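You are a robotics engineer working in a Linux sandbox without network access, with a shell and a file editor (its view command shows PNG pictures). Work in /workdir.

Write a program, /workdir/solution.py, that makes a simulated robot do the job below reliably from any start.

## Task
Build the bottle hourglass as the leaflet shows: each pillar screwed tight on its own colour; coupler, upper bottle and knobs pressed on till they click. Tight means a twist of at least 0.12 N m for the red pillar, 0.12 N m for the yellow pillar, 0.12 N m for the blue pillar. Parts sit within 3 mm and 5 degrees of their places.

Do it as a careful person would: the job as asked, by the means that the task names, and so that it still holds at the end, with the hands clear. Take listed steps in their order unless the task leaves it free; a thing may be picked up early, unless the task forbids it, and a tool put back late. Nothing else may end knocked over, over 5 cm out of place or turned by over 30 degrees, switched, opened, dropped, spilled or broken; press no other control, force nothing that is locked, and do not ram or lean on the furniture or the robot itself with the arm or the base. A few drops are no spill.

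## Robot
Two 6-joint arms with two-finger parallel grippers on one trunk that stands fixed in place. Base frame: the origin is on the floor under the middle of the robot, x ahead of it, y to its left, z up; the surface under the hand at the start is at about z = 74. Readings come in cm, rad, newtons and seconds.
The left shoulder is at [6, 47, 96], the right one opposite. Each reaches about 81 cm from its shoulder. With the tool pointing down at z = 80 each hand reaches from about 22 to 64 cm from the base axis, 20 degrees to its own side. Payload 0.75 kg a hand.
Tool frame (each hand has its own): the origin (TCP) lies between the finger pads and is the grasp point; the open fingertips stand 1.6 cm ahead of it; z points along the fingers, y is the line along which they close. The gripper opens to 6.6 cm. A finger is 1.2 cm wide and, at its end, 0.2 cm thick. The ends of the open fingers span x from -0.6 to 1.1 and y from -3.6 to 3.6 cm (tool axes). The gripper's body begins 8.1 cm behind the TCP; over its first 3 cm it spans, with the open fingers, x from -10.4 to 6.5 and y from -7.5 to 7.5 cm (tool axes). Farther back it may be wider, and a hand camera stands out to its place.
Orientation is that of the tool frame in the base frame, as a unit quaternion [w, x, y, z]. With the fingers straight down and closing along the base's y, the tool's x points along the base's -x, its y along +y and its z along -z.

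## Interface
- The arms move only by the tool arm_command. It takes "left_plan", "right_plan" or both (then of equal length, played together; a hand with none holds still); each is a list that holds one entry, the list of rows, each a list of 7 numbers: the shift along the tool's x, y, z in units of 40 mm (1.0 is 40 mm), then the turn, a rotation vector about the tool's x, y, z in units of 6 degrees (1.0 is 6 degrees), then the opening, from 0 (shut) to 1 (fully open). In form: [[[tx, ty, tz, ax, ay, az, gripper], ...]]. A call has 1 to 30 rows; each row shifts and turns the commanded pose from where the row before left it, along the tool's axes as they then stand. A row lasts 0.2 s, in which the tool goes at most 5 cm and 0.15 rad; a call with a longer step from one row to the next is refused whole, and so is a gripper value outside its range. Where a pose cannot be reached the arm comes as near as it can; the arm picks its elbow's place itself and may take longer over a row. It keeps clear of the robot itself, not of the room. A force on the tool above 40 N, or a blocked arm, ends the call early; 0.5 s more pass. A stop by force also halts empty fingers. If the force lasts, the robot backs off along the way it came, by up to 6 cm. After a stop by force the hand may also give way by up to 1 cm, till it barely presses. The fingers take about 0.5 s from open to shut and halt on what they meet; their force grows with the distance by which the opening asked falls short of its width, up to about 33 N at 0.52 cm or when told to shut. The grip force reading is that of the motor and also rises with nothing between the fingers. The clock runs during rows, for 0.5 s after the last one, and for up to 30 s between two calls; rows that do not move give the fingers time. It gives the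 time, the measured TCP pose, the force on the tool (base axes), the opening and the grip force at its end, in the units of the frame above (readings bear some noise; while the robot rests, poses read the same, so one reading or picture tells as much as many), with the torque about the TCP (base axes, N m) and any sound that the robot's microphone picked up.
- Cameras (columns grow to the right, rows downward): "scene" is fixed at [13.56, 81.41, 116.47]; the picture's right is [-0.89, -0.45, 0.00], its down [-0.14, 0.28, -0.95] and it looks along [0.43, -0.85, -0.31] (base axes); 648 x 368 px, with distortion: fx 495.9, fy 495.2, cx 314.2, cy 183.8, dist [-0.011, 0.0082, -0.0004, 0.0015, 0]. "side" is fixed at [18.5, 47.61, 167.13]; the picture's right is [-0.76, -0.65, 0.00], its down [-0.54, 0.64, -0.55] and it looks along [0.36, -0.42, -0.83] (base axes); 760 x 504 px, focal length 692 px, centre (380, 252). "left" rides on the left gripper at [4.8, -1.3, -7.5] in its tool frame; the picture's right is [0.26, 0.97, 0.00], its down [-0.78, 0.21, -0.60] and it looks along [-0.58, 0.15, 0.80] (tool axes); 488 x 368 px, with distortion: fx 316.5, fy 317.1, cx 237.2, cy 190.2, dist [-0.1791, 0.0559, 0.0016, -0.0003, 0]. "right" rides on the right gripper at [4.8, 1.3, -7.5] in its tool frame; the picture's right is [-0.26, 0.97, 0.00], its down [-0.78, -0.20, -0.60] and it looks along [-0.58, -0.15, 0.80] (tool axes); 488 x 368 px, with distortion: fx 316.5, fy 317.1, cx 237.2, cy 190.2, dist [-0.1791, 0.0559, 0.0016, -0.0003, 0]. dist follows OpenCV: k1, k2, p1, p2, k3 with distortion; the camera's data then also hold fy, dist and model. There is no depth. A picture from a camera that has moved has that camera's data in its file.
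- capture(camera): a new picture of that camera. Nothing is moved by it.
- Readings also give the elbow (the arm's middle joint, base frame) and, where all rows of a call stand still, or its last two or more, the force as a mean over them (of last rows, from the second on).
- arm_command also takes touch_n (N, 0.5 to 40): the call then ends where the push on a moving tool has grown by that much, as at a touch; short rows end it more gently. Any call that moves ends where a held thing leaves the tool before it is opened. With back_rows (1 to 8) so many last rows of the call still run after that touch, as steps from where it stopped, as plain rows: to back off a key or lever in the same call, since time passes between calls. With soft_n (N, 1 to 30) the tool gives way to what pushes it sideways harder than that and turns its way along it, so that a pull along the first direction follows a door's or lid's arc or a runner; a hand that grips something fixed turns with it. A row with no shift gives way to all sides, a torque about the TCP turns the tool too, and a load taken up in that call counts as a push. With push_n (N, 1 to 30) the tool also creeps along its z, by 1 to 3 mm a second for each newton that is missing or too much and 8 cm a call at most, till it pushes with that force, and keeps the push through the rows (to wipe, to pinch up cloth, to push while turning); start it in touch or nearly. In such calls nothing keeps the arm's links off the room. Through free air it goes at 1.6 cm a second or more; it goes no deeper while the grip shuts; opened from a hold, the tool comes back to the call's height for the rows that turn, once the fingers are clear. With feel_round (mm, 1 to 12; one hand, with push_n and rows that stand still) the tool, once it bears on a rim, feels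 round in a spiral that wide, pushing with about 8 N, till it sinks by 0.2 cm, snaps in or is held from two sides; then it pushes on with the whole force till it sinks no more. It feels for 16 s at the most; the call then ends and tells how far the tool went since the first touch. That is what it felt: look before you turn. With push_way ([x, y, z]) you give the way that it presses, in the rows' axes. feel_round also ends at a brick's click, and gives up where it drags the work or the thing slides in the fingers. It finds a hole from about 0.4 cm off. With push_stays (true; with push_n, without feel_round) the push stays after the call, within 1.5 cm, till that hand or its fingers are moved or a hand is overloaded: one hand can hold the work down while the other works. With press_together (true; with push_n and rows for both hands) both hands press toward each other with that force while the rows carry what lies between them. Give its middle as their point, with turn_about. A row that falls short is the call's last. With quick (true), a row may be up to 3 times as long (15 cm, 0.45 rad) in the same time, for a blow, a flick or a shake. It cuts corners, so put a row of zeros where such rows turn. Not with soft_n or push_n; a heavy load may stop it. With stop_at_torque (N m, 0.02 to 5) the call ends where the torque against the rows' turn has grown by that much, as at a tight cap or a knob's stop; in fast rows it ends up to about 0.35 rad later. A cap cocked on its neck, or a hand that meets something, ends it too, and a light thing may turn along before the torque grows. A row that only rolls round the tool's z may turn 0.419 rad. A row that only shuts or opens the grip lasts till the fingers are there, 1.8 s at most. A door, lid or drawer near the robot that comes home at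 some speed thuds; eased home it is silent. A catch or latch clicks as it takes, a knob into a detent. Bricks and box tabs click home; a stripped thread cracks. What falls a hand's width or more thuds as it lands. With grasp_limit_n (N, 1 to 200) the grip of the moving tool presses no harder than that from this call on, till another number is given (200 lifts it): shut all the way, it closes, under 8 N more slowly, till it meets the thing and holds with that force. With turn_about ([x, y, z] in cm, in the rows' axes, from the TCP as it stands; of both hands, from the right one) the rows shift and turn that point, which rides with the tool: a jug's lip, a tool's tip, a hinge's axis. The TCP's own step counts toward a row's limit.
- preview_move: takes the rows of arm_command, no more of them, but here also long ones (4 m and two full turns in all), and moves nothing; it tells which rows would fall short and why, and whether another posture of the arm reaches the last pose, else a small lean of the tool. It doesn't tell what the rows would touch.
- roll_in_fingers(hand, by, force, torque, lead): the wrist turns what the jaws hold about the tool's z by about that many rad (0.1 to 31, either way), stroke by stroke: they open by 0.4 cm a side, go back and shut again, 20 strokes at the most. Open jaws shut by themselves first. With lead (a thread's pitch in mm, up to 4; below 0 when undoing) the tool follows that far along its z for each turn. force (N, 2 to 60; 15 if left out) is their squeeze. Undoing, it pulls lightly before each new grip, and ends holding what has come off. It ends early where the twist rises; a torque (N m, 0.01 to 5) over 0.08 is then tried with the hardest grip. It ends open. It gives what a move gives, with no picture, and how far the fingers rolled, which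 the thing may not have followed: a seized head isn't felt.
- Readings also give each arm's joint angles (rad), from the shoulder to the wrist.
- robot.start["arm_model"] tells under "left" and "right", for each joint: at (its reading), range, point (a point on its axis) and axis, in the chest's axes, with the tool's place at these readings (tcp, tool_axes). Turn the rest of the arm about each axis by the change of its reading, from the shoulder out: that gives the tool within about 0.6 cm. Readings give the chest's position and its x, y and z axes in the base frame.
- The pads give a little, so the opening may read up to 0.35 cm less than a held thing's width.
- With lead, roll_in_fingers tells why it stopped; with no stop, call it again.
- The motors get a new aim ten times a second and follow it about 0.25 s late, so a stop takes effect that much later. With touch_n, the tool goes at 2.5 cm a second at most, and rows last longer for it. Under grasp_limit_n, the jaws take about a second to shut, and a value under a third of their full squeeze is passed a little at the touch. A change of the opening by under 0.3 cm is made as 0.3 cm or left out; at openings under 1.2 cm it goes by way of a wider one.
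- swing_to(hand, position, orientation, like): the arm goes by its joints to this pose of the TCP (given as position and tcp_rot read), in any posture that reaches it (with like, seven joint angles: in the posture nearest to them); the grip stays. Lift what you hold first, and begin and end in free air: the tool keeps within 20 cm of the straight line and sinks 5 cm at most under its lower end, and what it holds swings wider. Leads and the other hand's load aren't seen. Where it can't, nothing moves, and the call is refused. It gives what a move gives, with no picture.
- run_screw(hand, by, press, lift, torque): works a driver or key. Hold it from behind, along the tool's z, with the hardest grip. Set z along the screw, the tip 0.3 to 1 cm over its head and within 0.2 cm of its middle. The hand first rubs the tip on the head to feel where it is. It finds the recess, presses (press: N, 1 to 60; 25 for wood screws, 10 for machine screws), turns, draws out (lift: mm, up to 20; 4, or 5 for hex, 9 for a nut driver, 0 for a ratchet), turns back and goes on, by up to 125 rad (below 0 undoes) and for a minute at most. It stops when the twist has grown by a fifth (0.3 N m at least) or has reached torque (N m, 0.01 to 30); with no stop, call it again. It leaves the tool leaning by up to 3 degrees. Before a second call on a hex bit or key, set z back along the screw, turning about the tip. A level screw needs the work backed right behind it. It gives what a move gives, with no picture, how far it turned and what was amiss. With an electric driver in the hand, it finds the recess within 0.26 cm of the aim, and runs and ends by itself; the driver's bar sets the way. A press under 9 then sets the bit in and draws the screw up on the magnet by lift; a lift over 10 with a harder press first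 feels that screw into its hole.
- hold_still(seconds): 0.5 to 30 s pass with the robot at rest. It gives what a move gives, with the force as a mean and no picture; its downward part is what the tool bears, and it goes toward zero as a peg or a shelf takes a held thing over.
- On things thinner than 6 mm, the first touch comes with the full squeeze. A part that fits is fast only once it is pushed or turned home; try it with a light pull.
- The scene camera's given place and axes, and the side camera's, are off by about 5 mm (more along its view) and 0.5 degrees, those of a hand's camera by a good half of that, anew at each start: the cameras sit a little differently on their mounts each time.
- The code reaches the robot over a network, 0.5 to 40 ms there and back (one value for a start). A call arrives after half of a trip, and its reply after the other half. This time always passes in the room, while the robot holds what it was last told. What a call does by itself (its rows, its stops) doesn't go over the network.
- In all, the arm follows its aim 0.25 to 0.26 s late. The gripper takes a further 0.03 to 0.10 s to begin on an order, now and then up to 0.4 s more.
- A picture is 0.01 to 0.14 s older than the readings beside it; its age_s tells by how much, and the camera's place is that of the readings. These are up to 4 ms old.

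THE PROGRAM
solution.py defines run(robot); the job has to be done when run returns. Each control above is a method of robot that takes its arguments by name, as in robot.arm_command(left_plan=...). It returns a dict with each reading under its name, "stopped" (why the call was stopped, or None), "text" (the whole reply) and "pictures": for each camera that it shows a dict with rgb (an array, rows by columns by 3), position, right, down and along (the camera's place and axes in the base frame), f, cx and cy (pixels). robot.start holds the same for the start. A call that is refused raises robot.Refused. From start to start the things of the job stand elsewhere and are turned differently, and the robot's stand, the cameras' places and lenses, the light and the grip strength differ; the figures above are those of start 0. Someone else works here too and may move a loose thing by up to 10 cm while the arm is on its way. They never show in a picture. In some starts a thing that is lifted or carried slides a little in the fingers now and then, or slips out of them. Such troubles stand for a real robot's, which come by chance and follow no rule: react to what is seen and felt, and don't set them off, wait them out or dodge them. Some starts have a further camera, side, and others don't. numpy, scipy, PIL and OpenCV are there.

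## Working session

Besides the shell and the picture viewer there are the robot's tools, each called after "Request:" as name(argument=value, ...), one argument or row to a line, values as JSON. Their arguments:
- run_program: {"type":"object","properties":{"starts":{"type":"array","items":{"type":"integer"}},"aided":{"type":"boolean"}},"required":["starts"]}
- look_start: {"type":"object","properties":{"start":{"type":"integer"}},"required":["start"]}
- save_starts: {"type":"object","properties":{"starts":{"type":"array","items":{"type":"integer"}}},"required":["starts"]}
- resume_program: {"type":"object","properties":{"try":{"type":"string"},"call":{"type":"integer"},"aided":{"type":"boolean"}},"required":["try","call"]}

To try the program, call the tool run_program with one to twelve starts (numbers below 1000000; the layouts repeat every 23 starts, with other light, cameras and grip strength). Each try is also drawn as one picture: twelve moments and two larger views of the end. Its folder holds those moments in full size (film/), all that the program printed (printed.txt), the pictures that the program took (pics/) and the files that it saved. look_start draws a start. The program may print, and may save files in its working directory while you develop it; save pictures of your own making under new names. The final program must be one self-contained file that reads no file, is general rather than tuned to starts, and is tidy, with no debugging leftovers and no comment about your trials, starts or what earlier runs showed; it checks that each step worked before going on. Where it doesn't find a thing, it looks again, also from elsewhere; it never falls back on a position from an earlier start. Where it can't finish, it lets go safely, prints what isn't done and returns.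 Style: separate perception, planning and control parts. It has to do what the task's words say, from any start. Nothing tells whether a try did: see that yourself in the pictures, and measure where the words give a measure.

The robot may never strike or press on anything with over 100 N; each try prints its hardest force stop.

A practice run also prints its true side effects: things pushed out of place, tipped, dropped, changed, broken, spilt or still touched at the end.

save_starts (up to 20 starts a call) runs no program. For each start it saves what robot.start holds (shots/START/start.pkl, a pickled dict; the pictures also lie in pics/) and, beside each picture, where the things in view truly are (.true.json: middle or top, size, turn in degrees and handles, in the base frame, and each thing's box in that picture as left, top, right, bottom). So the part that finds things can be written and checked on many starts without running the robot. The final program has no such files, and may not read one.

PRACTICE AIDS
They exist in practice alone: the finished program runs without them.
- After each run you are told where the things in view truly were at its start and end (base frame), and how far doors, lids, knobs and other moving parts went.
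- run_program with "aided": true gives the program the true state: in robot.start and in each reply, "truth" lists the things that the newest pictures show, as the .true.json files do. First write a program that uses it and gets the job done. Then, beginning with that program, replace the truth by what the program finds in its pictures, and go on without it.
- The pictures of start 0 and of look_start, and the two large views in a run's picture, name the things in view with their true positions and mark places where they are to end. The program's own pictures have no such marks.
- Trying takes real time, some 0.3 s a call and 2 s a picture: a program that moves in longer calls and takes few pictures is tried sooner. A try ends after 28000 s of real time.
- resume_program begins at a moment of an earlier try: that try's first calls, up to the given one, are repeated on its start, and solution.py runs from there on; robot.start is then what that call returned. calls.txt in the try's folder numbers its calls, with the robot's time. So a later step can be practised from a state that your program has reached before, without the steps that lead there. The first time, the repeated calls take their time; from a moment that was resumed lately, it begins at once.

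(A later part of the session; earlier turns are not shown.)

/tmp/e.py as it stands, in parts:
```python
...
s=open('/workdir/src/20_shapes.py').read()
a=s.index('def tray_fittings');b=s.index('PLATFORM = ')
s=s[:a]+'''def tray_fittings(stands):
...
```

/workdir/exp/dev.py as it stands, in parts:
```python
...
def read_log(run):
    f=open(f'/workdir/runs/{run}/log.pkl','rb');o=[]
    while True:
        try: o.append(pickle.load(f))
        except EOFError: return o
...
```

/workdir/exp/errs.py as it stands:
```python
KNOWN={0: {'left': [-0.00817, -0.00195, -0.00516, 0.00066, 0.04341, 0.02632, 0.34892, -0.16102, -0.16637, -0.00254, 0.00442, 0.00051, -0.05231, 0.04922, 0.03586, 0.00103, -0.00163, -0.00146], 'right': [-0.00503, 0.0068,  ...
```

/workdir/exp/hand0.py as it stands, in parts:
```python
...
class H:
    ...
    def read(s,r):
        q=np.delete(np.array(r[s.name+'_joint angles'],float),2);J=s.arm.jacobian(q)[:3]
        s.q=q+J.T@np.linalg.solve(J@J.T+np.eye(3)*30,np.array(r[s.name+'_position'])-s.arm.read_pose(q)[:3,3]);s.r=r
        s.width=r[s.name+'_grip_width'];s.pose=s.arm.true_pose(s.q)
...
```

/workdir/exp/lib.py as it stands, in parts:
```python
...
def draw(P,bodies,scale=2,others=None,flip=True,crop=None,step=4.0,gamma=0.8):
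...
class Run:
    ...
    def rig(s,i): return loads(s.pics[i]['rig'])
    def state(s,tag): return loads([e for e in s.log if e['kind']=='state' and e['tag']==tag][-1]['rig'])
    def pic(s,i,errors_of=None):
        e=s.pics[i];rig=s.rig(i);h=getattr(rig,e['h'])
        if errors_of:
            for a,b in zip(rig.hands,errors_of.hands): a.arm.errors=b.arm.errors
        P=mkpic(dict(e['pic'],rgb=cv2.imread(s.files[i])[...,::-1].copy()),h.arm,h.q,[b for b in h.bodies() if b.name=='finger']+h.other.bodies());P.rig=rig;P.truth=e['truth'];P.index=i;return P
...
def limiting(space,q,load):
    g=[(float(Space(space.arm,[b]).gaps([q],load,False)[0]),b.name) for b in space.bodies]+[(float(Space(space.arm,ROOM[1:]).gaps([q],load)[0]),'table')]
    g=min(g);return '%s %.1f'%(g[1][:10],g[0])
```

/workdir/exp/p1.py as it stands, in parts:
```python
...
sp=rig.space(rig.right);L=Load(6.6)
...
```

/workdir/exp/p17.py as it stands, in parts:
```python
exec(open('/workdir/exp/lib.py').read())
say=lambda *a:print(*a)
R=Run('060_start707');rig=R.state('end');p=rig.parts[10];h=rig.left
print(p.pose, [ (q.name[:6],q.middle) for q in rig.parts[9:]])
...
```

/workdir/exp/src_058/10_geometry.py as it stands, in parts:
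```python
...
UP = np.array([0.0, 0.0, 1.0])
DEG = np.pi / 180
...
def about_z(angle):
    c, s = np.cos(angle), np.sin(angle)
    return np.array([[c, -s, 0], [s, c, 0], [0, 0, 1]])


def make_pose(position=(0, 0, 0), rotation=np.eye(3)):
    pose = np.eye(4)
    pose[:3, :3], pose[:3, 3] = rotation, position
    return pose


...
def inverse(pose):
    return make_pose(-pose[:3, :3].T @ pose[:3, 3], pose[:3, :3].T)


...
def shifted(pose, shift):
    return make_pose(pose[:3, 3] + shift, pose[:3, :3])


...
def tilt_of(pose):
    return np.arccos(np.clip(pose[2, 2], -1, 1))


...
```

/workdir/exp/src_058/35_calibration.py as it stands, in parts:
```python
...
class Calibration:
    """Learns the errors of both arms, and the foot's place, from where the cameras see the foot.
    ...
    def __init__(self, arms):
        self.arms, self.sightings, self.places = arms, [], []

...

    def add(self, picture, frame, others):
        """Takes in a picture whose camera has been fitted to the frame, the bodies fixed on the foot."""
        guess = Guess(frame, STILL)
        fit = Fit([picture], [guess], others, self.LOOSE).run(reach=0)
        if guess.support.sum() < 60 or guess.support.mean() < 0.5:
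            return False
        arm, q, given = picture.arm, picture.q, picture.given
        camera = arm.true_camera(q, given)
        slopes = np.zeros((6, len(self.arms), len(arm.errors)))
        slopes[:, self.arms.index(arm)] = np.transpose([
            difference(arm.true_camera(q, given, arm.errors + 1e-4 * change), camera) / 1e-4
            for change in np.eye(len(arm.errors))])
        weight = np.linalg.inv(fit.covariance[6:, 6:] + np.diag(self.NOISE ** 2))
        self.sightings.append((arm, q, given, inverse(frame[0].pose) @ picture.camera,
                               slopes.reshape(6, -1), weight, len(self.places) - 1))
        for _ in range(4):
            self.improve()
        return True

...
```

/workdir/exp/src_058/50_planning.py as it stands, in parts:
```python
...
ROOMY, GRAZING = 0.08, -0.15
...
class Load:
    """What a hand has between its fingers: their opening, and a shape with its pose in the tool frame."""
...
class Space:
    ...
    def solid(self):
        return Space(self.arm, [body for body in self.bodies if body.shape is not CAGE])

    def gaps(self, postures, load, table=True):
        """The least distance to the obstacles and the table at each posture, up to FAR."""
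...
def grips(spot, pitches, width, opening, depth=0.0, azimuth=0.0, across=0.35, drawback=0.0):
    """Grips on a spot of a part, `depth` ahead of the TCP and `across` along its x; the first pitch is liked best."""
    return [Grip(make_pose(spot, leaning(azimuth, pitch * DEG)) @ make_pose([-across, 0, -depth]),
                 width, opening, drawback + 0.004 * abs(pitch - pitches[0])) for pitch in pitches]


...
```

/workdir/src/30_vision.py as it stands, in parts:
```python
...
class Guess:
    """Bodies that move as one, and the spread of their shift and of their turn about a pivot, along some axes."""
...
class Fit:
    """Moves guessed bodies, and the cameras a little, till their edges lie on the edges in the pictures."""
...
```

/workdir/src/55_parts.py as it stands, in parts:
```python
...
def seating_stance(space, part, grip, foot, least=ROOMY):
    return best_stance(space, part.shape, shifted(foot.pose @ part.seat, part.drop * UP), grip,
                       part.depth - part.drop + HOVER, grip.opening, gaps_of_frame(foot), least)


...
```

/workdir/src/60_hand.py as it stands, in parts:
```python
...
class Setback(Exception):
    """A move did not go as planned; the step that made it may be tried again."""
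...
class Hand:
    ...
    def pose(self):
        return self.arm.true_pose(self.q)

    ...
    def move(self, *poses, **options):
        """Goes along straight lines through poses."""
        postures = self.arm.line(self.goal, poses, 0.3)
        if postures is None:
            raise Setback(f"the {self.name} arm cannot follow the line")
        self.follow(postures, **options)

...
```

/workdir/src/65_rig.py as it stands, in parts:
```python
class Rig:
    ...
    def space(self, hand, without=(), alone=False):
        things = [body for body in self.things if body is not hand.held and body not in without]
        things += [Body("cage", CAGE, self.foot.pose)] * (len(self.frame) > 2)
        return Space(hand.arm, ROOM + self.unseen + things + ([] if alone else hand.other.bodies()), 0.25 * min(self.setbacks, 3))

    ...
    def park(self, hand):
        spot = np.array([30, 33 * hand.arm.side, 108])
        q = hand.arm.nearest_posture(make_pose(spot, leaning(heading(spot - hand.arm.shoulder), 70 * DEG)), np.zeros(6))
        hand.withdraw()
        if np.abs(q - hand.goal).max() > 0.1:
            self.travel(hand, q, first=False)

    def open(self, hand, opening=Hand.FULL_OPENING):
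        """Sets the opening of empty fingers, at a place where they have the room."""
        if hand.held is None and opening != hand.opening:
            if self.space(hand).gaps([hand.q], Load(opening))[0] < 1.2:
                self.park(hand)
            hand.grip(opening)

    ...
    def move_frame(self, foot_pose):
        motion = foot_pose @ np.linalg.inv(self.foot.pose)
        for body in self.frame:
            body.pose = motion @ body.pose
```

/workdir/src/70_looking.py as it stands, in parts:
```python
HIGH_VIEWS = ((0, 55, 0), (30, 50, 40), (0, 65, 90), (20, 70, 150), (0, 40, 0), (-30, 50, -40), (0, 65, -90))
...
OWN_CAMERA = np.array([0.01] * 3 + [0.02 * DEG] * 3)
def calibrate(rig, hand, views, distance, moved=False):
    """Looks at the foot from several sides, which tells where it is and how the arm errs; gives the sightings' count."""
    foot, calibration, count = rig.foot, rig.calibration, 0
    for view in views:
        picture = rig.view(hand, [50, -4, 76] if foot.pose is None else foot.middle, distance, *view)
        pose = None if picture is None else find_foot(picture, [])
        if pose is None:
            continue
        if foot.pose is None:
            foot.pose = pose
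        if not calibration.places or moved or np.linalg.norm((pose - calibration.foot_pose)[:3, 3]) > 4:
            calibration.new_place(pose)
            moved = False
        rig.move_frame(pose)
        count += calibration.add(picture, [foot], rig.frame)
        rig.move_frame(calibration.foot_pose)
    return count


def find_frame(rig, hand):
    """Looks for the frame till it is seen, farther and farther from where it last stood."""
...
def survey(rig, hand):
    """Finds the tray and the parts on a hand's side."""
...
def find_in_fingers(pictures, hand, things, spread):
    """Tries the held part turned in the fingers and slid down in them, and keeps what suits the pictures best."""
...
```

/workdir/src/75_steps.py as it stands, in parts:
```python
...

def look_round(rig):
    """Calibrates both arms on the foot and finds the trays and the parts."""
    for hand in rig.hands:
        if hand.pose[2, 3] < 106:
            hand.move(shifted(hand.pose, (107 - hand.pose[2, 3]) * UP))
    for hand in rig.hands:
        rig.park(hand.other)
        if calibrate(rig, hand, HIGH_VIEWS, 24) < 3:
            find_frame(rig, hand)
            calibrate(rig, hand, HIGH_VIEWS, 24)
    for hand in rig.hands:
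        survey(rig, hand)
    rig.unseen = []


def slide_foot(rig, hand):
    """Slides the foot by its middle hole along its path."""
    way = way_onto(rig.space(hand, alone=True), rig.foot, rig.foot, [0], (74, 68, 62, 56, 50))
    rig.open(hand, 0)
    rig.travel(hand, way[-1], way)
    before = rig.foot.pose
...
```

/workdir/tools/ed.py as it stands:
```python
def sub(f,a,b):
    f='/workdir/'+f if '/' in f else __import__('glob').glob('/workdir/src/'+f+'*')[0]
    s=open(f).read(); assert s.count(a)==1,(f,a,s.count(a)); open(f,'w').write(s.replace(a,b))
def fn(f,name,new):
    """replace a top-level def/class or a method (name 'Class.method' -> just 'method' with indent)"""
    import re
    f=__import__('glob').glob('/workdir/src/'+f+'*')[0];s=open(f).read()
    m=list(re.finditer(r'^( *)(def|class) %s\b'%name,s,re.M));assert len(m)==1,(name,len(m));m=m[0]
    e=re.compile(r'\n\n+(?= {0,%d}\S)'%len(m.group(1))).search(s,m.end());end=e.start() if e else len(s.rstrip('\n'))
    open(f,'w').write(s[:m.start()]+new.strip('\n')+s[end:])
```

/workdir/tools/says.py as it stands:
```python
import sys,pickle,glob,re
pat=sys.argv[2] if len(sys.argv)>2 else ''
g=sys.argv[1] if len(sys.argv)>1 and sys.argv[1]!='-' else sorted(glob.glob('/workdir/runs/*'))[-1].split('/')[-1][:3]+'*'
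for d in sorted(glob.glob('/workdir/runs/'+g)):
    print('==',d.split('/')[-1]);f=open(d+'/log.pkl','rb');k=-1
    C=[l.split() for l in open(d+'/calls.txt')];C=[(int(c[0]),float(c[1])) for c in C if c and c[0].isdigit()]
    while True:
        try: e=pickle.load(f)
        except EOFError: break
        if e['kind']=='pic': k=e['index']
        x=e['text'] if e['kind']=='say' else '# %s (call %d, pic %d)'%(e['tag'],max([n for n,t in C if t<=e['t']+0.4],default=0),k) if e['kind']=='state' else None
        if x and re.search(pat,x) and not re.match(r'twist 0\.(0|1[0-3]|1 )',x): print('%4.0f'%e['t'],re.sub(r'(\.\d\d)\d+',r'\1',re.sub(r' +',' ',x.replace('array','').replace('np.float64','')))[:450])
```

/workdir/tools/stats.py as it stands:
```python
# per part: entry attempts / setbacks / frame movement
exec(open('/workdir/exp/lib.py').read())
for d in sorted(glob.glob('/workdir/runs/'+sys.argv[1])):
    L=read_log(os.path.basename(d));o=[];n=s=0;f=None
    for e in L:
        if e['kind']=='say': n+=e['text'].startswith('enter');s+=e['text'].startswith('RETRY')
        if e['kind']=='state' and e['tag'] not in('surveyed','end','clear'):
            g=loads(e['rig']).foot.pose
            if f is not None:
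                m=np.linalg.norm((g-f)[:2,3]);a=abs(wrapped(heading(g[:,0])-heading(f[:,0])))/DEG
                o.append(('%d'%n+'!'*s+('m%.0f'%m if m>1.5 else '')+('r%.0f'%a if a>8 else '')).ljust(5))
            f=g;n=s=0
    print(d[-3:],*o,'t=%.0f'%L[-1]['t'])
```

```bash
cd /workdir; python - <<'E'
exec(open('/workdir/tools/ed.py').read())
sub('35','''    def add(self, picture, frame, others):''','''    def knows(self, arm):
        """Whether an arm has had the sightings to tell a moved foot from its own errors."""
        return sum(sighting[0] is arm for sighting in self.sightings) >= 3

    def agrees(self):
        """Whether all sightings but one at most are of a foot that has stood still."""
        return len(self.places) == 1 and np.sum(np.array(self.surprises) > 12) < 2

    def add(self, picture, frame, others):''')
sub('35','self.arms, self.sightings, self.places = arms, [], []','self.arms, self.sightings, self.places, self.surprises = arms, [], [], []')
sub('70','''        if not calibration.places or moved or np.linalg.norm((pose - calibration.foot_pose)[:3, 3]) > 4:
''','''        if (moved or not calibration.places
                or calibration.knows(hand.arm) and np.linalg.norm((pose - calibration.foot_pose)[:3, 3]) > 4):
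''')
fn('75','look_round','''def look_round(rig):
    """Calibrates both arms on the foot and finds the trays and the parts.

    The first hand looks again after the second, since the arms only agree if the foot has stood still.
    """
    rig.calibration, rig.trays = Calibration([hand.arm for hand in rig.hands]), []
    for hand in rig.hands:
        if hand.pose[2, 3] < 106:
            hand.move(shifted(hand.pose, (107 - hand.pose[2, 3]) * UP))
    for hand, views in ((rig.left, HIGH_VIEWS), (rig.right, HIGH_VIEWS), (rig.left, HIGH_VIEWS[1::-1])):
        rig.park(hand.other)
        if calibrate(rig, hand, views, 24) < len(views) // 2:
            find_frame(rig, hand)
            raise Setback("the foot was not where it was looked for")
    if not rig.calibration.agrees():
        raise Setback("the foot has been moved")
    for hand in rig.hands:
        survey(rig, hand)
    rig.unseen = []
''')
E
cat > exp/p18.py <<'E'
exec(open('/workdir/exp/lib.py').read())
ims=[]
for run,t,k in (('698',800,3),('698',845,3),('706',758,3),('706',801,3),('711',745,3),('705',980,6)):
    R=Run('060_start'+run);i=min(range(len(R.pics)),key=lambda i:abs(R.pics[i]['t']-t))
    P=R.pic(i);rig=R.rig(i+1);h=rig.right
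    E=[e for e in R.log if e['kind']=='pic' and e['t']>t][0]
    p=P.rig.parts[k];before=p.pose.copy();hh=P.rig.right
    say=lambda *a:print(*a)
    Fit([P],[Guess([p],np.array([0.2,0.05,0.2,.02,.06,.02]),hh.pose[:3,3],hh.pose[:3,:3])],P.rig.things,OWN_CAMERA).run(28)
    find_in_fingers([P],hh,P.rig.things,np.array([0.2,0.05,0.2,.02,.06,.02]))
    print(run,tilt_of(before)/DEG,tilt_of(p.pose)/DEG,(inverse(before)@p.pose)[:3,3])
    ims.append(draw(P,[p],1,P.rig.things));cv2.putText(ims[-1],run,(5,20),0,0.7,(0,0,255),2)
cv2.imwrite('v/a.png',np.vstack([np.hstack(ims[k:k+3]) for k in range(0,len(ims),3)]))
E
python exp/p18.py | cut -c1-190; python tools/says.py 060_start462 2>/dev/null| head -3; python tools/says.py 058_start462 | head -8
```

```text
698 0.11116931873341847 26.11634564865062 [ 1.1   0.24 -0.34]
698 0.3169232621498371 1.9926400063887602 [ 0.09 -0.02 -0.27]
706 0.5142952474091124 15.079121627196772 [ 1.04  0.12 -0.19]
706 0.17314166399865433 12.921141297623084 [ 0.39  0.4  -0.5 ]
711 0.321031409273347 14.178101522911998 [ 1.15  0.06 -0.24]
705 1.1468435295622335 20.265854137014845 [ 2.43  0.25 -1.04]
== 058_start462
   0 weak None
  43 RETRY the foot is not to be seen
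 103 missing []
 103 # surveyed (call 117, pic 54)
 114 sight [(265, 0.92)]
 115 sight [(240, 0.84)]
 118 land [ 0.02 -0.1 0. ] 0.08Exception ignored on flushing sys.stdout:
BrokenPipeError: [Errno 32] Broken pipe
```

View /workdir/v/a.png

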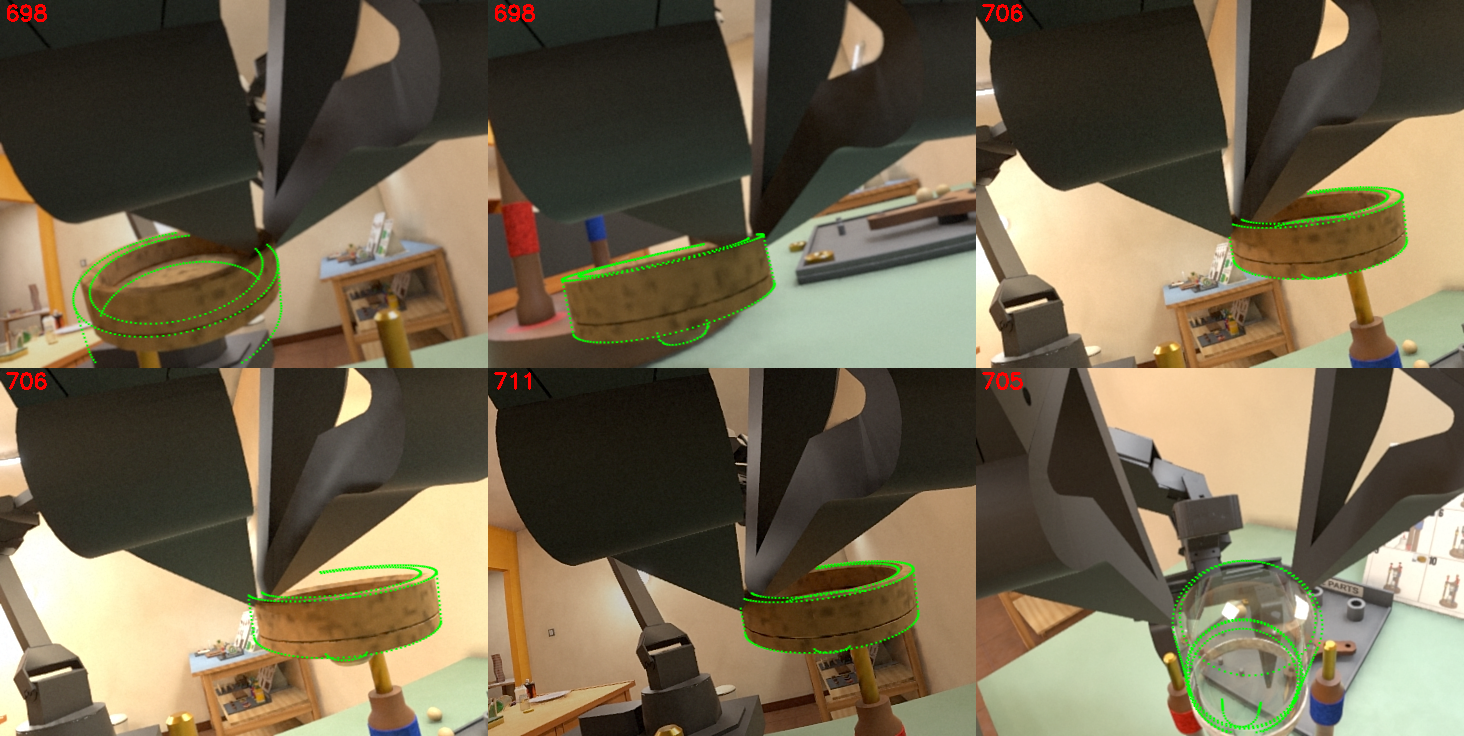

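```bash
cd /workdir; cat exp/p7.py; for s in $(ls -d runs/058* runs/060* | xargs -n1 basename); do python tools/says.py $s | awk '/took lower cup/{f=1} /mounted lower cup/{f=0} f' | grep -E "took|bring|RETRY|enter" | awk -v s=$s 'BEGIN{printf s":"} /took/{printf " | w%s p%s", $5,$7} /bring/{gsub(/[\[\]]/,""); printf " b%.0f", 57.3*sqrt($6*$6+$7*$7)} /enter/{printf " e"} /RETRY/{printf " R"} END{print ""}'; done 2>/dev/null
```

```text
exec(open('/workdir/exp/lib.py').read())
for d in sorted(glob.glob('/workdir/runs/05[78]*')):
    L=read_log(os.path.basename(d));
    for i,e in enumerate(L):
        if e['kind']=='say' and e['text'].startswith('took lower cup'):
            P=[x for x in L[i:] if x['kind']=='pic'][:2];a,b=loads(P[0]['rig']),loads(P[1]['rig'])
            pre=loads([x for x in L[:i] if x['kind']=='pic'][-1]['rig']).parts[3].pose
            if b.right.held is None: 
                hb=[x for x in L[i:] if x['kind']=='say' and x['text'].startswith('bring')][0]['text'];print(d[-3:],e['text'][15:27],'y%.1f'%inverse(a.right.hold)[1,3],'tilt0 %.0f'%(tilt_of(pre)/DEG),'AWAY',hb);continue
            h0,h1=a.right.hold,b.right.hold
            ref=any(x['kind']=='say' and 'refused' in x['text'] for x in L[i:L.index(P[0]) if 0 else i+25])
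            print(d[-3:],e['text'][15:27],'y%.1f'%inverse(h0)[1,3],'tilt0 %.0f'%(tilt_of(pre)/DEG),'rot',(turn_vector(aligning(h0[:3,2],h1[:3,2]))/DEG).round(0),'shift',(h1-h0)[:3,3].round(2),'refused'*ref)
058_start460: | w0.39 p27 b5 b1 e
058_start462: | w0.43 p29 b5 b1 e
058_start464: | w0.37 p27 b5 b0 e
058_start465: | w0.42 p27 b8 b1 e
058_start466: | w5.3 p52 | w0.4 p29 b1 b1 b0 e e
058_start471: | w0.38 p27 b7 R | w0.4 p27 b10 R | w0.4 p27 b7 R | w0.3 p27 b3 e e
058_start472: | w0.35 p27 b7 b1 e
058_start473: | w0.36 p29 b7 R | w0.41 p27 b7 b0 e
058_start474: | w0.31 p27 b3 e
058_start476: | w0.24 p29 b2 e
060_start693: | w0.29 p27 b6 b1 e
060_start694:
060_start697: | w0.35 p24 b9 b1 b0 e
060_start698: | w0.38 p24 b26 R | w0.28 p30 b1 e
060_start699: | w0.49 p24 b8 b1 e R
060_start700: | w0.3 p24 b3 e
060_start702: | w0.41 p24 b10 b1 e
060_start705: | w0.34 p24 b13 b1 e
060_start706: | w0.37 p24 b14 R | w0.28 p24 b13 R R R | w0.38 p24 b6 b1 e
060_start707: | w0.32 p24 b10 b2 e
060_start709: | w0.38 p24 b4 b1 b0 e
060_start711: | w0.33 p24 b14 R | w0.3 p30 b3 b0 e
```

```bash
cd /workdir; cat > exp/p19.py <<'E'
exec(open('/workdir/exp/lib.py').read())
R=Run('060_start711');rig=R.state('mounted blue pillar');rig.setbacks=0;h=rig.right;p=rig.parts[3]
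for yaw in range(0,120,15):
    rig.move_frame(make_pose([31,3.5,74],about_z(yaw*DEG)));sp=rig.space(h,[p],alone=True);o=[]
    for pitch in (27,30,33,36,39,42):
        S=[(seating_stance(sp,p,g,rig.foot,GRAZING),g) for y in (2.45,-2.45) for g in grips([0.15,y,2.43],[pitch],0.4,1.3,0.6)]
        o.append('%d:'%pitch+'/'.join('--' if s is None else '%.2f'%sp.solid.gaps([s.q],Load(0.4))[0] for s,g in S))
        if pitch==36: lim=[limiting(sp.solid,s.q,Load(1.3)) for s,g in S if s]
    print(yaw,*o,lim)
E
time python exp/p19.py
```

```text
0 27:0.43/0.43 30:0.61/0.61 33:0.29/0.29 36:--/-- 39:--/-- 42:--/-- []
15 27:0.30/0.43 30:--/0.61 33:--/0.29 36:--/-- 39:--/-- 42:--/-- []
30 27:--/0.43 30:--/0.61 33:--/0.29 36:--/-- 39:--/-- 42:--/-- []
45 27:0.19/0.19 30:-0.05/0.13 33:--/-0.08 36:--/-- 39:--/-- 42:--/-- []
60 27:0.43/-- 30:0.61/-- 33:0.29/-0.13 36:--/-- 39:--/-- 42:--/-- []
75 27:0.43/0.30 30:0.61/-- 33:0.29/0.29 36:--/-- 39:--/-- 42:--/-- []
90 27:0.43/0.43 30:0.61/0.61 33:0.29/0.29 36:--/-- 39:--/-- 42:--/-- []
105 27:0.43/0.43 30:0.61/0.61 33:0.29/0.29 36:--/-- 39:--/-- 42:--/-- []
real	0m10.131s
user	0m10.253s
sys	0m0.075s
```

```bash
cd /workdir; cat > tools/shares.py <<'E'
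import sys,re,glob,os,collections
exec(open('/workdir/exp/lib.py').read())
S=collections.defaultdict(list);S2=collections.defaultdict(list)
for d in sorted(glob.glob('/workdir/runs/'+sys.argv[1])):
    T=[e['text'] for e in read_log(os.path.basename(d)) if e['kind']=='say'];name=None
    for i,t in enumerate(T):
        if t.startswith('took'): name=re.sub(r' on .*| [\d.]+ .*|red |yellow |blue ','',t[5:])
        if t.startswith('bring'): S[name].append(float(re.findall(r'([\d.]+)\)\]',T[i-1])[0]))
        if t.startswith('enter'):
            j=max(k for k in range(i) if T[k].startswith('sight'));S2[name].append(float(re.findall(r'([\d.]+)\)\]',T[j])[0]))
for k in S: print(k,len(S[k]),np.percentile(S[k],[0,10,25,50,90]),'| lined up',len(S2[k]),np.percentile(S2[k],[0,10,25,50,90]))
E
python tools/shares.py '060*'; python tools/stats.py '060*'; for s in 693 698; do python tools/says.py 060_start$s | grep -B28 -A14 "does not go onto" | grep -v land| cut -c1-130; echo; done
```

```text
pillar 42 [0.66 0.69 0.72 0.76 0.8 ] | lined up 60 [0.36 0.41 0.6  0.74 0.79]
lower cup 26 [0.39 0.45 0.52 0.59 0.74] | lined up 11 [0.52 0.6  0.6  0.64 0.69]
sand bottle 11 [0.59 0.63 0.64 0.71 0.76] | lined up 11 [0.67 0.67 0.69 0.71 0.73]
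coupler 12 [0.67 0.7  0.73 0.75 0.78] | lined up 11 [0.59 0.68 0.72 0.77 0.82]
empty bottle 12 [0.46 0.56 0.61 0.65 0.73] | lined up 11 [0.6  0.61 0.64 0.66 0.69]
upper cup 13 [0.7  0.71 0.72 0.76 0.78] | lined up 11 [0.71 0.75 0.76 0.79 0.81]
yoke 11 [0.72 0.73 0.75 0.77 0.79] | lined up 11 [0.81 0.82 0.83 0.85 0.87]
collar 31 [0.62 0.62 0.64 0.65 0.68] | lined up 31 [0.55 0.59 0.6  0.63 0.68]
knob 30 [0.55 0.68 0.73 0.79 0.83] | lined up 30 [0.57 0.59 0.62 0.67 0.74]
693 1     1     4!    1     1     1     1     1     1     1     1     1!    1     1     1     t=1627
694 t=927
697 2     1     1     1     1     1     1     1     1     1     1     1     1     1!    1     t=1546
698 1     1     6!    1!    1     1     1     1     1     1     1     1     1     1     1     t=1726
699 1     1     1     1!    1     1     1     1     1     1!    1     1!!!  1     1     1     t=1606
700 1     1     1     1     1     1     1     1     1     1     1!    1     1     1     1     t=1518
702 1     1     3     1     1     1     1     1     1     1     1     1!!   1     1     1     t=1676
705 1     1     1     1     1     1     1!    1     1     1     1     1     1     1     1     t=1666
706 1     1     1     1!!!! 1     1     1     1     1     1     1     1!!!! 1     1     1     t=1807
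707 1     2     1     1     1     1     1     1     1     1     t=1244
709 1     1     1!    1     1     1     1     1     1     1     1     1!!!!! 1     1     1     t=1619
711 1!    1     1     1!    1!    1     1     1     1     1     1     1!    1     1     1     t=1592
 507 twist 0.14 2.05 [-0.02 -0. -0.04] -0.00
 522 twist 0.27 2.03 [ 0.1 -0.1 -0.02] -0.00
 529 twist 0.28 2.03 [-0.03 0.04 -0. ] -0.00
 530 twist 0.37 2.04 [-0.04 0.1 0.03] -0.01
 537 sight [(928, 0.77)]
 543 TRUTH yellow pillar [] []
 543 # mounted yellow pillar (call 405, pic 88)
 550 neighbours []
 562 took blue pillar 1.23 1.3 25 0.99
 568 sight [(148, 0.91), (175, 0.71)]
 568 bring [ 0.04 0.08 -0.13 0.06 0.04 -0. ]
 580 sight [(1298, 0.8), (540, 0.7)]
 590 enter [-0.03 0.06 0. ] [ 0.19 -0.34 0.11]
 592 stir [ 0.07 -0.26 0.07] [-2.3 1. 1.2]
 600 sight [(1281, 0.8), (534, 0.68)]
 611 enter [-0.05 0.07 -0. ] [ 0.19 -0.38 0.07]
 613 stir [ 0.17 -0.19 0.01] [-2.3 0.9 0.2]
 620 sight [(1288, 0.78), (549, 0.69)]
 628 enter [ 0.08 -0.03 -0. ] [ 0.29 -0.26 -0.03]
 630 stir [ 0.25 -0.32 -0.05] [-1.2 -0.1 0. ]
 631 RETRY the blue pillar does not go onto its seat
 634 sight [(148, 0.89), (172, 0.71)]
 634 bring [ 0.05 -0.2 -0.11 -0.02 0. -0. ]
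 650 sight [(1122, 0.81), (544, 0.71)]
 655 enter [-0.02 0.06 0. ] [-0.01 0.12 -0.37]
 657 press 2.0 [-0.03 0.1 0.07] [-1.5 2.6 -3.4] 1.23 
 662 sight [(691, 0.81), (403, 0.75)]
 662 seated blue pillar 0.75 [0.13 0.12 0.05] 0.27
 667 sight [(482, 0.76)]
 671 holder [ 2.3 0.9 21.5] [1.24 2.17 2.82]
 702 twist 0.14 2.07 [-0.11 0.03 -0.02] -0.00
 720 twist 0.14 2.04 [-0.01 -0.02 -0.03] -0.00
 721 twist 0.16 2.04 [-0.01 -0.02 -0.04] -0.00
 738 twist 0.27 2.05 [-0.01 -0.02 -0.03] -0.00

 482 twist 0.15 2.03 [ 0.04 0.12 -0.08] -0.00
 497 twist 0.26 2.06 [-0.02 0.02 -0.04] -0.01
 503 twist 0.27 2.03 [0. 0.01 0. ] -0.01
 504 twist 0.3 2.03 [-0.02 0.02 -0. ] -0.00
 505 twist 0.39 2.03 [-0.01 0.04 -0. ] -0.01
 512 sight [(845, 0.76)]
 519 TRUTH yellow pillar [] []
 519 # mounted yellow pillar (call 388, pic 87)
 525 neighbours []
 538 took blue pillar 1.23 1.3 25 0.97
 544 sight [(136, 0.89), (178, 0.66)]
 544 bring [ 0.01 0.28 -0.05 0.04 0.03 -0. ]
 558 sight [(1253, 0.78), (512, 0.65)]
 565 enter [-0.02 0.06 0. ] [ 0.19 -0.36 0.1 ]
 567 stir [ 0.14 -0.3 0.08] [-2.3 0.3 2.8]
 575 sight [(1221, 0.79), (509, 0.69)]
 586 enter [-0.07 0.17 0. ] [ 0.15 -0.07 0. ]
 588 stir [ 0.07 0.01 -0.02] [-1.8 1.3 1.1]
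 596 sight [(1210, 0.78), (502, 0.65)]
 604 enter [0.03 0. 0. ] [ 0.33 -0.38 0.01]
 606 stir [ 0.18 -0.13 -0.01] [-2.1 0.4 1.1]
 608 RETRY the blue pillar does not go onto its seat
 610 sight [(113, 0.87), (173, 0.72)]
 610 bring [ 0.08 -0.05 -0.11 -0. 0. 0. ]
 624 sight [(1238, 0.79), (514, 0.69)]
 634 enter [-0.01 0.06 0. ] [ 0.24 -0.29 0.04]
 636 stir [ 0.14 -0.19 0.01] [ 3.2 -3.8 -0.1]
 644 sight [(1255, 0.78), (523, 0.68)]
 649 enter [-0.06 0.1 0. ] [ 0.14 -0.27 0.04]
 650 stir [ 0.04 -0.23 0.02] [ 3.9 -4.4 -0.1]
 658 sight [(1238, 0.78), (521, 0.73)]
```

```bash
cd /workdir; for s in 697 709 711 706; do python tools/says.py 060_start$s | grep -B3 -A3 "something keeps" | cut -c1-150; echo; done; python tools/says.py 060_start702 | grep -B5 -A6 "cannot follow" | cut -c1-150; echo;  python tools/says.py 060_start699 | grep -B8 -A8 "does not sit" | cut -c1-150; echo; python tools/says.py 060_start711 | grep -B6 -A8 "RETRY the sand" | cut -c1-150; cat tools/span.py
```

```text
1361 TRUTH knob on the red pillar [] []
1361 # mounted knob on the red pillar (call 966, pic 225)
1371 neighbours [('tray f', 922, 0.86, ([ 0.05, -0.03, -0.11])), ('knob o', 69, 0.71, ([-0.24, 0.22, 0.05]))]
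1387 RETRY something keeps the fingers from the knob on the yellow pillar
1393 neighbours [('tray f', 1048, 0.77, ([-0.03, 0.03, 0.06])), ('knob o', 106, 0.81, ([-0.04, 0.01, 0.05]))]
1408 took knob on the yellow pillar 2.07 2.0 75 0.62
1413 sight [(853, 0.71), (79, 0.84)]

 513 TRUTH yellow pillar [] []
 513 # mounted yellow pillar (call 388, pic 85)
 521 neighbours []
 535 RETRY something keeps the fingers from the blue pillar
 546 neighbours []
 560 took blue pillar 1.25 1.3 35 0.86
 572 sight [(252, 0.87), (169, 0.78)]

 200 foot [29.26 3.39] [1. 1. 2. 2. 2. 2. 1. 0. 1. 2. 2. 1. 1. 2. 1. 1. 2. 1. 1. 2. 2. 1. 2. 2. 1. 1. 1. 1.]
 200 # calibrated (call 145, pic 47)
 206 neighbours []
 217 RETRY something keeps the fingers from the red pillar
 225 neighbours []
 238 took red pillar 1.2 1.3 15 0.93
 243 sight [(0, 0.0), (170, 0.78)]

 801 bring [ 0.24 0.32 0.4 -0.21 -0.06 -0. ]
 813 RETRY the lower cup cannot be seated as it is held
 820 neighbours [('tray f', 594, 0.45, ([-0.09, 0.03, 0.04]))]
 836 RETRY something keeps the fingers from the lower cup
 851 neighbours [('tray f', 486, 0.36, ([-0.38, -0.08, -0.12]))]
 868 RETRY something keeps the fingers from the lower cup
 883 neighbours [('tray f', 399, 0.68, ([-1.28, -0.34, 0.03]))]
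 900 took lower cup 0.38 0.4 24 0.70
 907 find_in_fingers 0.38

1276 TRUTH collar on the yellow pillar [] []
1276 # mounted collar on the yellow pillar (call 902, pic 211)
1288 neighbours [('tray f', 485, 0.73, ([-0.05, -0.04, 0.06]))]
1299 land [0.21 0.13 0. ] 0.33
1302 land [ 0.03 -0.03 0. ] 0.26
1302 RETRY the left arm cannot follow the line
1315 neighbours [('tray f', 618, 0.8, ([0.11, 0.04, 0. ]))]
1326 land [0.14 0.28 0. ] 0.22
1329 land [-0.01 -0.08 0. ] 0.21
1334 dragged [-4.33 -2.5 0. ] [-0.18 -0.15 -0.05] [-4.46 -2.69 -0.18]
1343 neighbours [('tray f', 343, 0.84, ([-0.1 , 0.09, -0.03]))]
1343 RETRY the collar on the blue pillar cannot be taken as it lies

 743 land [ 0.04 -0.03 0. ] 0.19
 744 enter [-0.01 -0.06 0. ] [-0.18 0.11 -0.15]
 746 stir [-0.28 0.06 -0.32] [ 3.6 7.4 -3.1]
 751 press 8.0 [-0.3 0.14 0.4 ] [-2.7 -1.3 13.1] 0.23 
 756 sight [(1034, 0.75), (433, 0.35)]
 756 seated lower cup 0.34 [-0.01 -0.03 0.12] 0.27
 761 sight [(1839, 0.75), (619, 0.38)]
 761 seated lower cup 0.37 [ 0.03 -0.06 0.11] 0.54
 761 RETRY the lower cup does not sit
 775 neighbours []
 778 sight [(1713, 0.76), (335, 0.47)]
 778 seated lower cup 0.46 [-0.14 0.03 0.1 ] 1.86
 778 TRUTH lower cup [] []
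 778 # mounted lower cup (call 572, pic 122)
 786 neighbours [('tray f', 459, 0.83, ([-0.62, 0.13, 0.01])), ('empty ', 610, 0.64, ([-0.03, -0. , 0. ]))]
 798 took sand bottle 1.79 1.7 20 0.94
 804 sight [(262, 0.79), (180, 0.59)]

 811 seated lower cup 0.57 [-0.15 0.01 0.03] 1.11
 811 TRUTH lower cup [] []
 811 # mounted lower cup (call 601, pic 127)
 822 neighbours [('tray f', 407, 0.72, ([-0.3 , 0.31, 0.07]))]
 834 took sand bottle 1.8 1.7 10 0.99
 836 SETBACK the sand bottle slipped out of the fingers
 836 RETRY the sand bottle slipped out of the fingers
 854 neighbours [('tray f', 395, 0.91, ([-0.24, 0.13, 0.17]))]
 866 took sand bottle 1.75 1.7 10 0.96
 871 sight [(313, 0.68), (254, 0.76)]
 871 bring [-0.1 -0.06 -0.25 -0.01 -0.01 -0. ]
 888 sight [(1680, 0.71), (223, 0.76), (626, 0.67)]
 893 land [-0.21 0.06 0. ] 0.14
 895 land [ 0.02 -0.03 0. ] 0.10
 896 enter [-0.02 -0.07 0. ] [ 0.11 -0.14 -0.43]
exec(open('/workdir/exp/lib.py').read())
R=Run(sys.argv[1]);a,b=float(sys.argv[2]),float(sys.argv[3]);pt=np.array(eval(sys.argv[4])) if len(sys.argv)>4 else FINGERTIPS
import re
for e in R.log:
    t=e['t'] if 't' in e else e.get('r',{}).get('t',-1)
    if a<=t<=b:
        if e['kind']=='pic': print('pic',e['index'],e['h'])
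        elif e['kind']=='say': print('   ',re.sub(r'(\.\d\d)\d+',r'\1',e['text'])[:140])
        elif 'r' in e: r=e['r'];h=e['h'];print('%.0f'%r['t'],h[0],e['kind'][:5],transform(e['pose'],pt).round(2),'lag',*(1000*(e['q']-e['qc'])).round(0).astype(int),'F',*np.round(r[h+'_wrist_force']).astype(int),'w',r[h+'_grip_width'],r['stopped'] or '',r.get('heard',''))
```

```bash
cd /workdir; python tools/span.py 060_start709 521 537; echo; python tools/span.py 060_start711 206 219; echo; python tools/span.py 060_start711 826 840; echo;  python tools/span.py 060_start697 1375 1389; echo; python tools/span.py 060_start706 826 838
```

```text
524 l rows [54.55 33.87 98.28] lag 2 11 13 -4 1 5 F -3 0 0 w 3.39  
528 l rows [ 54.64  26.18 104.01] lag -4 0 29 13 -4 -5 F -6 6 -1 w 3.39  
529 l swing [60.59 23.54 91.6 ] lag 0 0 0 0 0 0 F -12 10 0 w 3.39  
pic 88 left
532 l rows [63.21 25.91 84.37] lag 5 10 13 9 0 -3 F -2 2 2 w 3.39  
pic 89 left
534 l rows [62.96 26.02 84.62] lag -5 40 -1 12 -2 -9 F 12 -8 -4 w 3.39  
535 l rows [62.86 26.07 83.97] lag -4 13 7 6 -2 -3 F -6 6 2 w 3.39  
    RETRY something keeps the fingers from the blue pillar

208 l rows [56.87 32.89 97.61] lag 2 14 8 -7 8 3 F -8 2 -2 w 3.4  
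211 l rows [56.47 28.03 94.42] lag -4 25 -3 8 21 -12 F 7 -3 -2 w 3.4  
212 l swing [62.8  25.15 89.38] lag 0 0 0 0 0 0 F -8 3 2 w 3.4  
pic 50 left
214 l rows [65.52 24.17 84.43] lag 1 9 17 -14 12 14 F -7 2 3 w 3.4  
pic 51 left
216 l rows [65.5  24.29 84.36] lag -6 12 -1 -4 8 6 F 2 0 3 w 3.4  
217 l rows [65.27 24.34 84.16] lag -6 35 6 6 -1 -6 F 10 -3 -5 w 3.4  
    RETRY something keeps the fingers from the red pillar
218 l rows [62.21 25.34 89.17] lag 0 29 4 -2 0 -3 F 8 -4 -5 w 3.4  

827 r rows [ 56.81 -15.61  98.11] lag 7 30 1 6 12 1 F 7 4 -3 w 3.6  
828 r swing [ 56.95 -15.95  85.89] lag 0 0 0 0 0 0 F 0 0 3 w 3.6  
pic 130 right
830 r rows [ 56.83 -15.92  82.55] lag -5 4 16 1 10 -5 F -4 -2 5 w 3.6  
pic 131 right
831 r rows [ 56.55 -15.9   82.24] lag -5 10 3 -2 8 6 F 2 0 0 w 3.6  
832 r rows [ 56.67 -15.79  82.59] lag -5 30 15 -3 8 1 F 0 -1 -5 w 3.6  
834 r rows [ 56.71 -15.78  82.67] lag -3 29 14 4 7 1 F 1 -1 -1 w 1.8  
    took sand bottle 1.8 1.7 10 0.99
    SETBACK the sand bottle slipped out of the fingers
836 r rows [ 54.72 -16.96  85.03] lag 0 0 0 0 0 0 F -1 -1 0 w 0.0 stopped in row 5 (right hand): the held thing left the tool; the commanded pose is now the measured one 
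    RETRY the sand bottle slipped out of the fingers
837 r rows [ 54.87 -16.84  86.03] lag -4 15 0 -2 4 -5 F 3 2 -5 w 0.0  
838 r rows [ 54.9  -16.87  86.19] lag -4 14 1 0 -1 -1 F 3 2 -5 w 6.6  

1380 l rows [58.6  19.58 79.92] lag 4 16 16 -4 -6 4 F -2 0 -1 w 3.9  
1381 l rows [59.23 18.29 79.54] lag -3 8 21 3 1 -11 F -12 6 2 w 3.9  
1382 l swing [60.29 16.57 78.83] lag 0 0 0 0 0 0 F -12 7 1 w 3.9  
pic 228 left
1384 l rows [61.17 16.42 75.6 ] lag 2 9 21 -4 1 3 F -13 8 2 w 3.9  
pic 229 left
1385 l rows [61.12 16.28 75.31] lag -5 15 -3 -5 4 7 F -2 1 2 w 3.9  
1387 l rows [60.82 16.3  75.1 ] lag -4 47 5 -2 7 8 F 6 -3 -3 w 3.9  
    RETRY something keeps the fingers from the knob on the yellow pillar
1388 l rows [60.14 16.62 78.62] lag 0 48 -9 -2 4 2 F 15 -8 -4 w 3.9  

828 r rows [ 49.45 -28.94  78.51] lag 2 27 4 -13 5 16 F 3 2 -4 w 1.27  
831 r rows [ 51.88 -26.04  84.3 ] lag 4 9 13 -7 -9 4 F -7 0 3 w 1.27  
832 r swing [ 51.08 -26.26  78.95] lag 0 0 0 0 0 0 F -6 1 4 w 1.27  
pic 125 right
834 r rows [ 51.27 -26.54  76.41] lag 4 13 5 -10 0 6 F -7 0 5 w 1.27  
pic 126 right
835 r rows [ 51.36 -26.66  77.29] lag 0 0 -7 -9 4 21 F -3 -1 12 w 1.27  
836 r rows [ 51.4  -26.67  77.32] lag -6 -3 -7 -2 13 14 F 0 -2 16 w 1.27  
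    RETRY something keeps the fingers from the lower cup
837 r rows [ 51.16 -26.75  78.35] lag 4 35 -2 -4 -5 -4 F 6 1 -8 w 1.27  
```

```bash
cd /workdir; python tools/says.py '060*' 'neighbours' | grep -o "tray f', [0-9]*, [0-9.]*, (\[[^]]*\]" | tr -d "(['],"| awk '{print $3,$4,$5,$6,$7}' > /tmp/n.txt; python - <<'E'
import numpy as np
A=np.loadtxt('/tmp/n.txt');print(len(A));print(np.percentile(A[:,1],[0,5,25,50]));print(np.percentile(np.abs(A[:,2:]),[50,90,97,100],axis=0))
E
cat > exp/p18.py <<'E'
exec(open('/workdir/exp/lib.py').read())
ims=[];R=Run('060_start706')
for t in (733,820,883):
    i=max(i for i in range(len(R.pics)) if R.pics[i]['t']<=t+0.5)
    for j in (i-1,i):
        P=R.pic(j);rig=R.rig(i+1)
        ims.append(draw(P,[rig.parts[3]]+rig.trays,1,rig.things));cv2.putText(ims[-1],str(t),(5,20),0,0.7,(0,0,255),2)
cv2.imwrite('v/a.png',np.vstack([np.hstack(ims[k::2]) for k in range(2)]))
E
python exp/p18.py
```

```text
159
[0.36  0.65  0.735 0.79 ]
[[0.07   0.06   0.07  ]
 [0.282  0.24   0.212 ]
 [0.6278 0.3452 0.2952]
 [1.39   0.5    0.48  ]]
```

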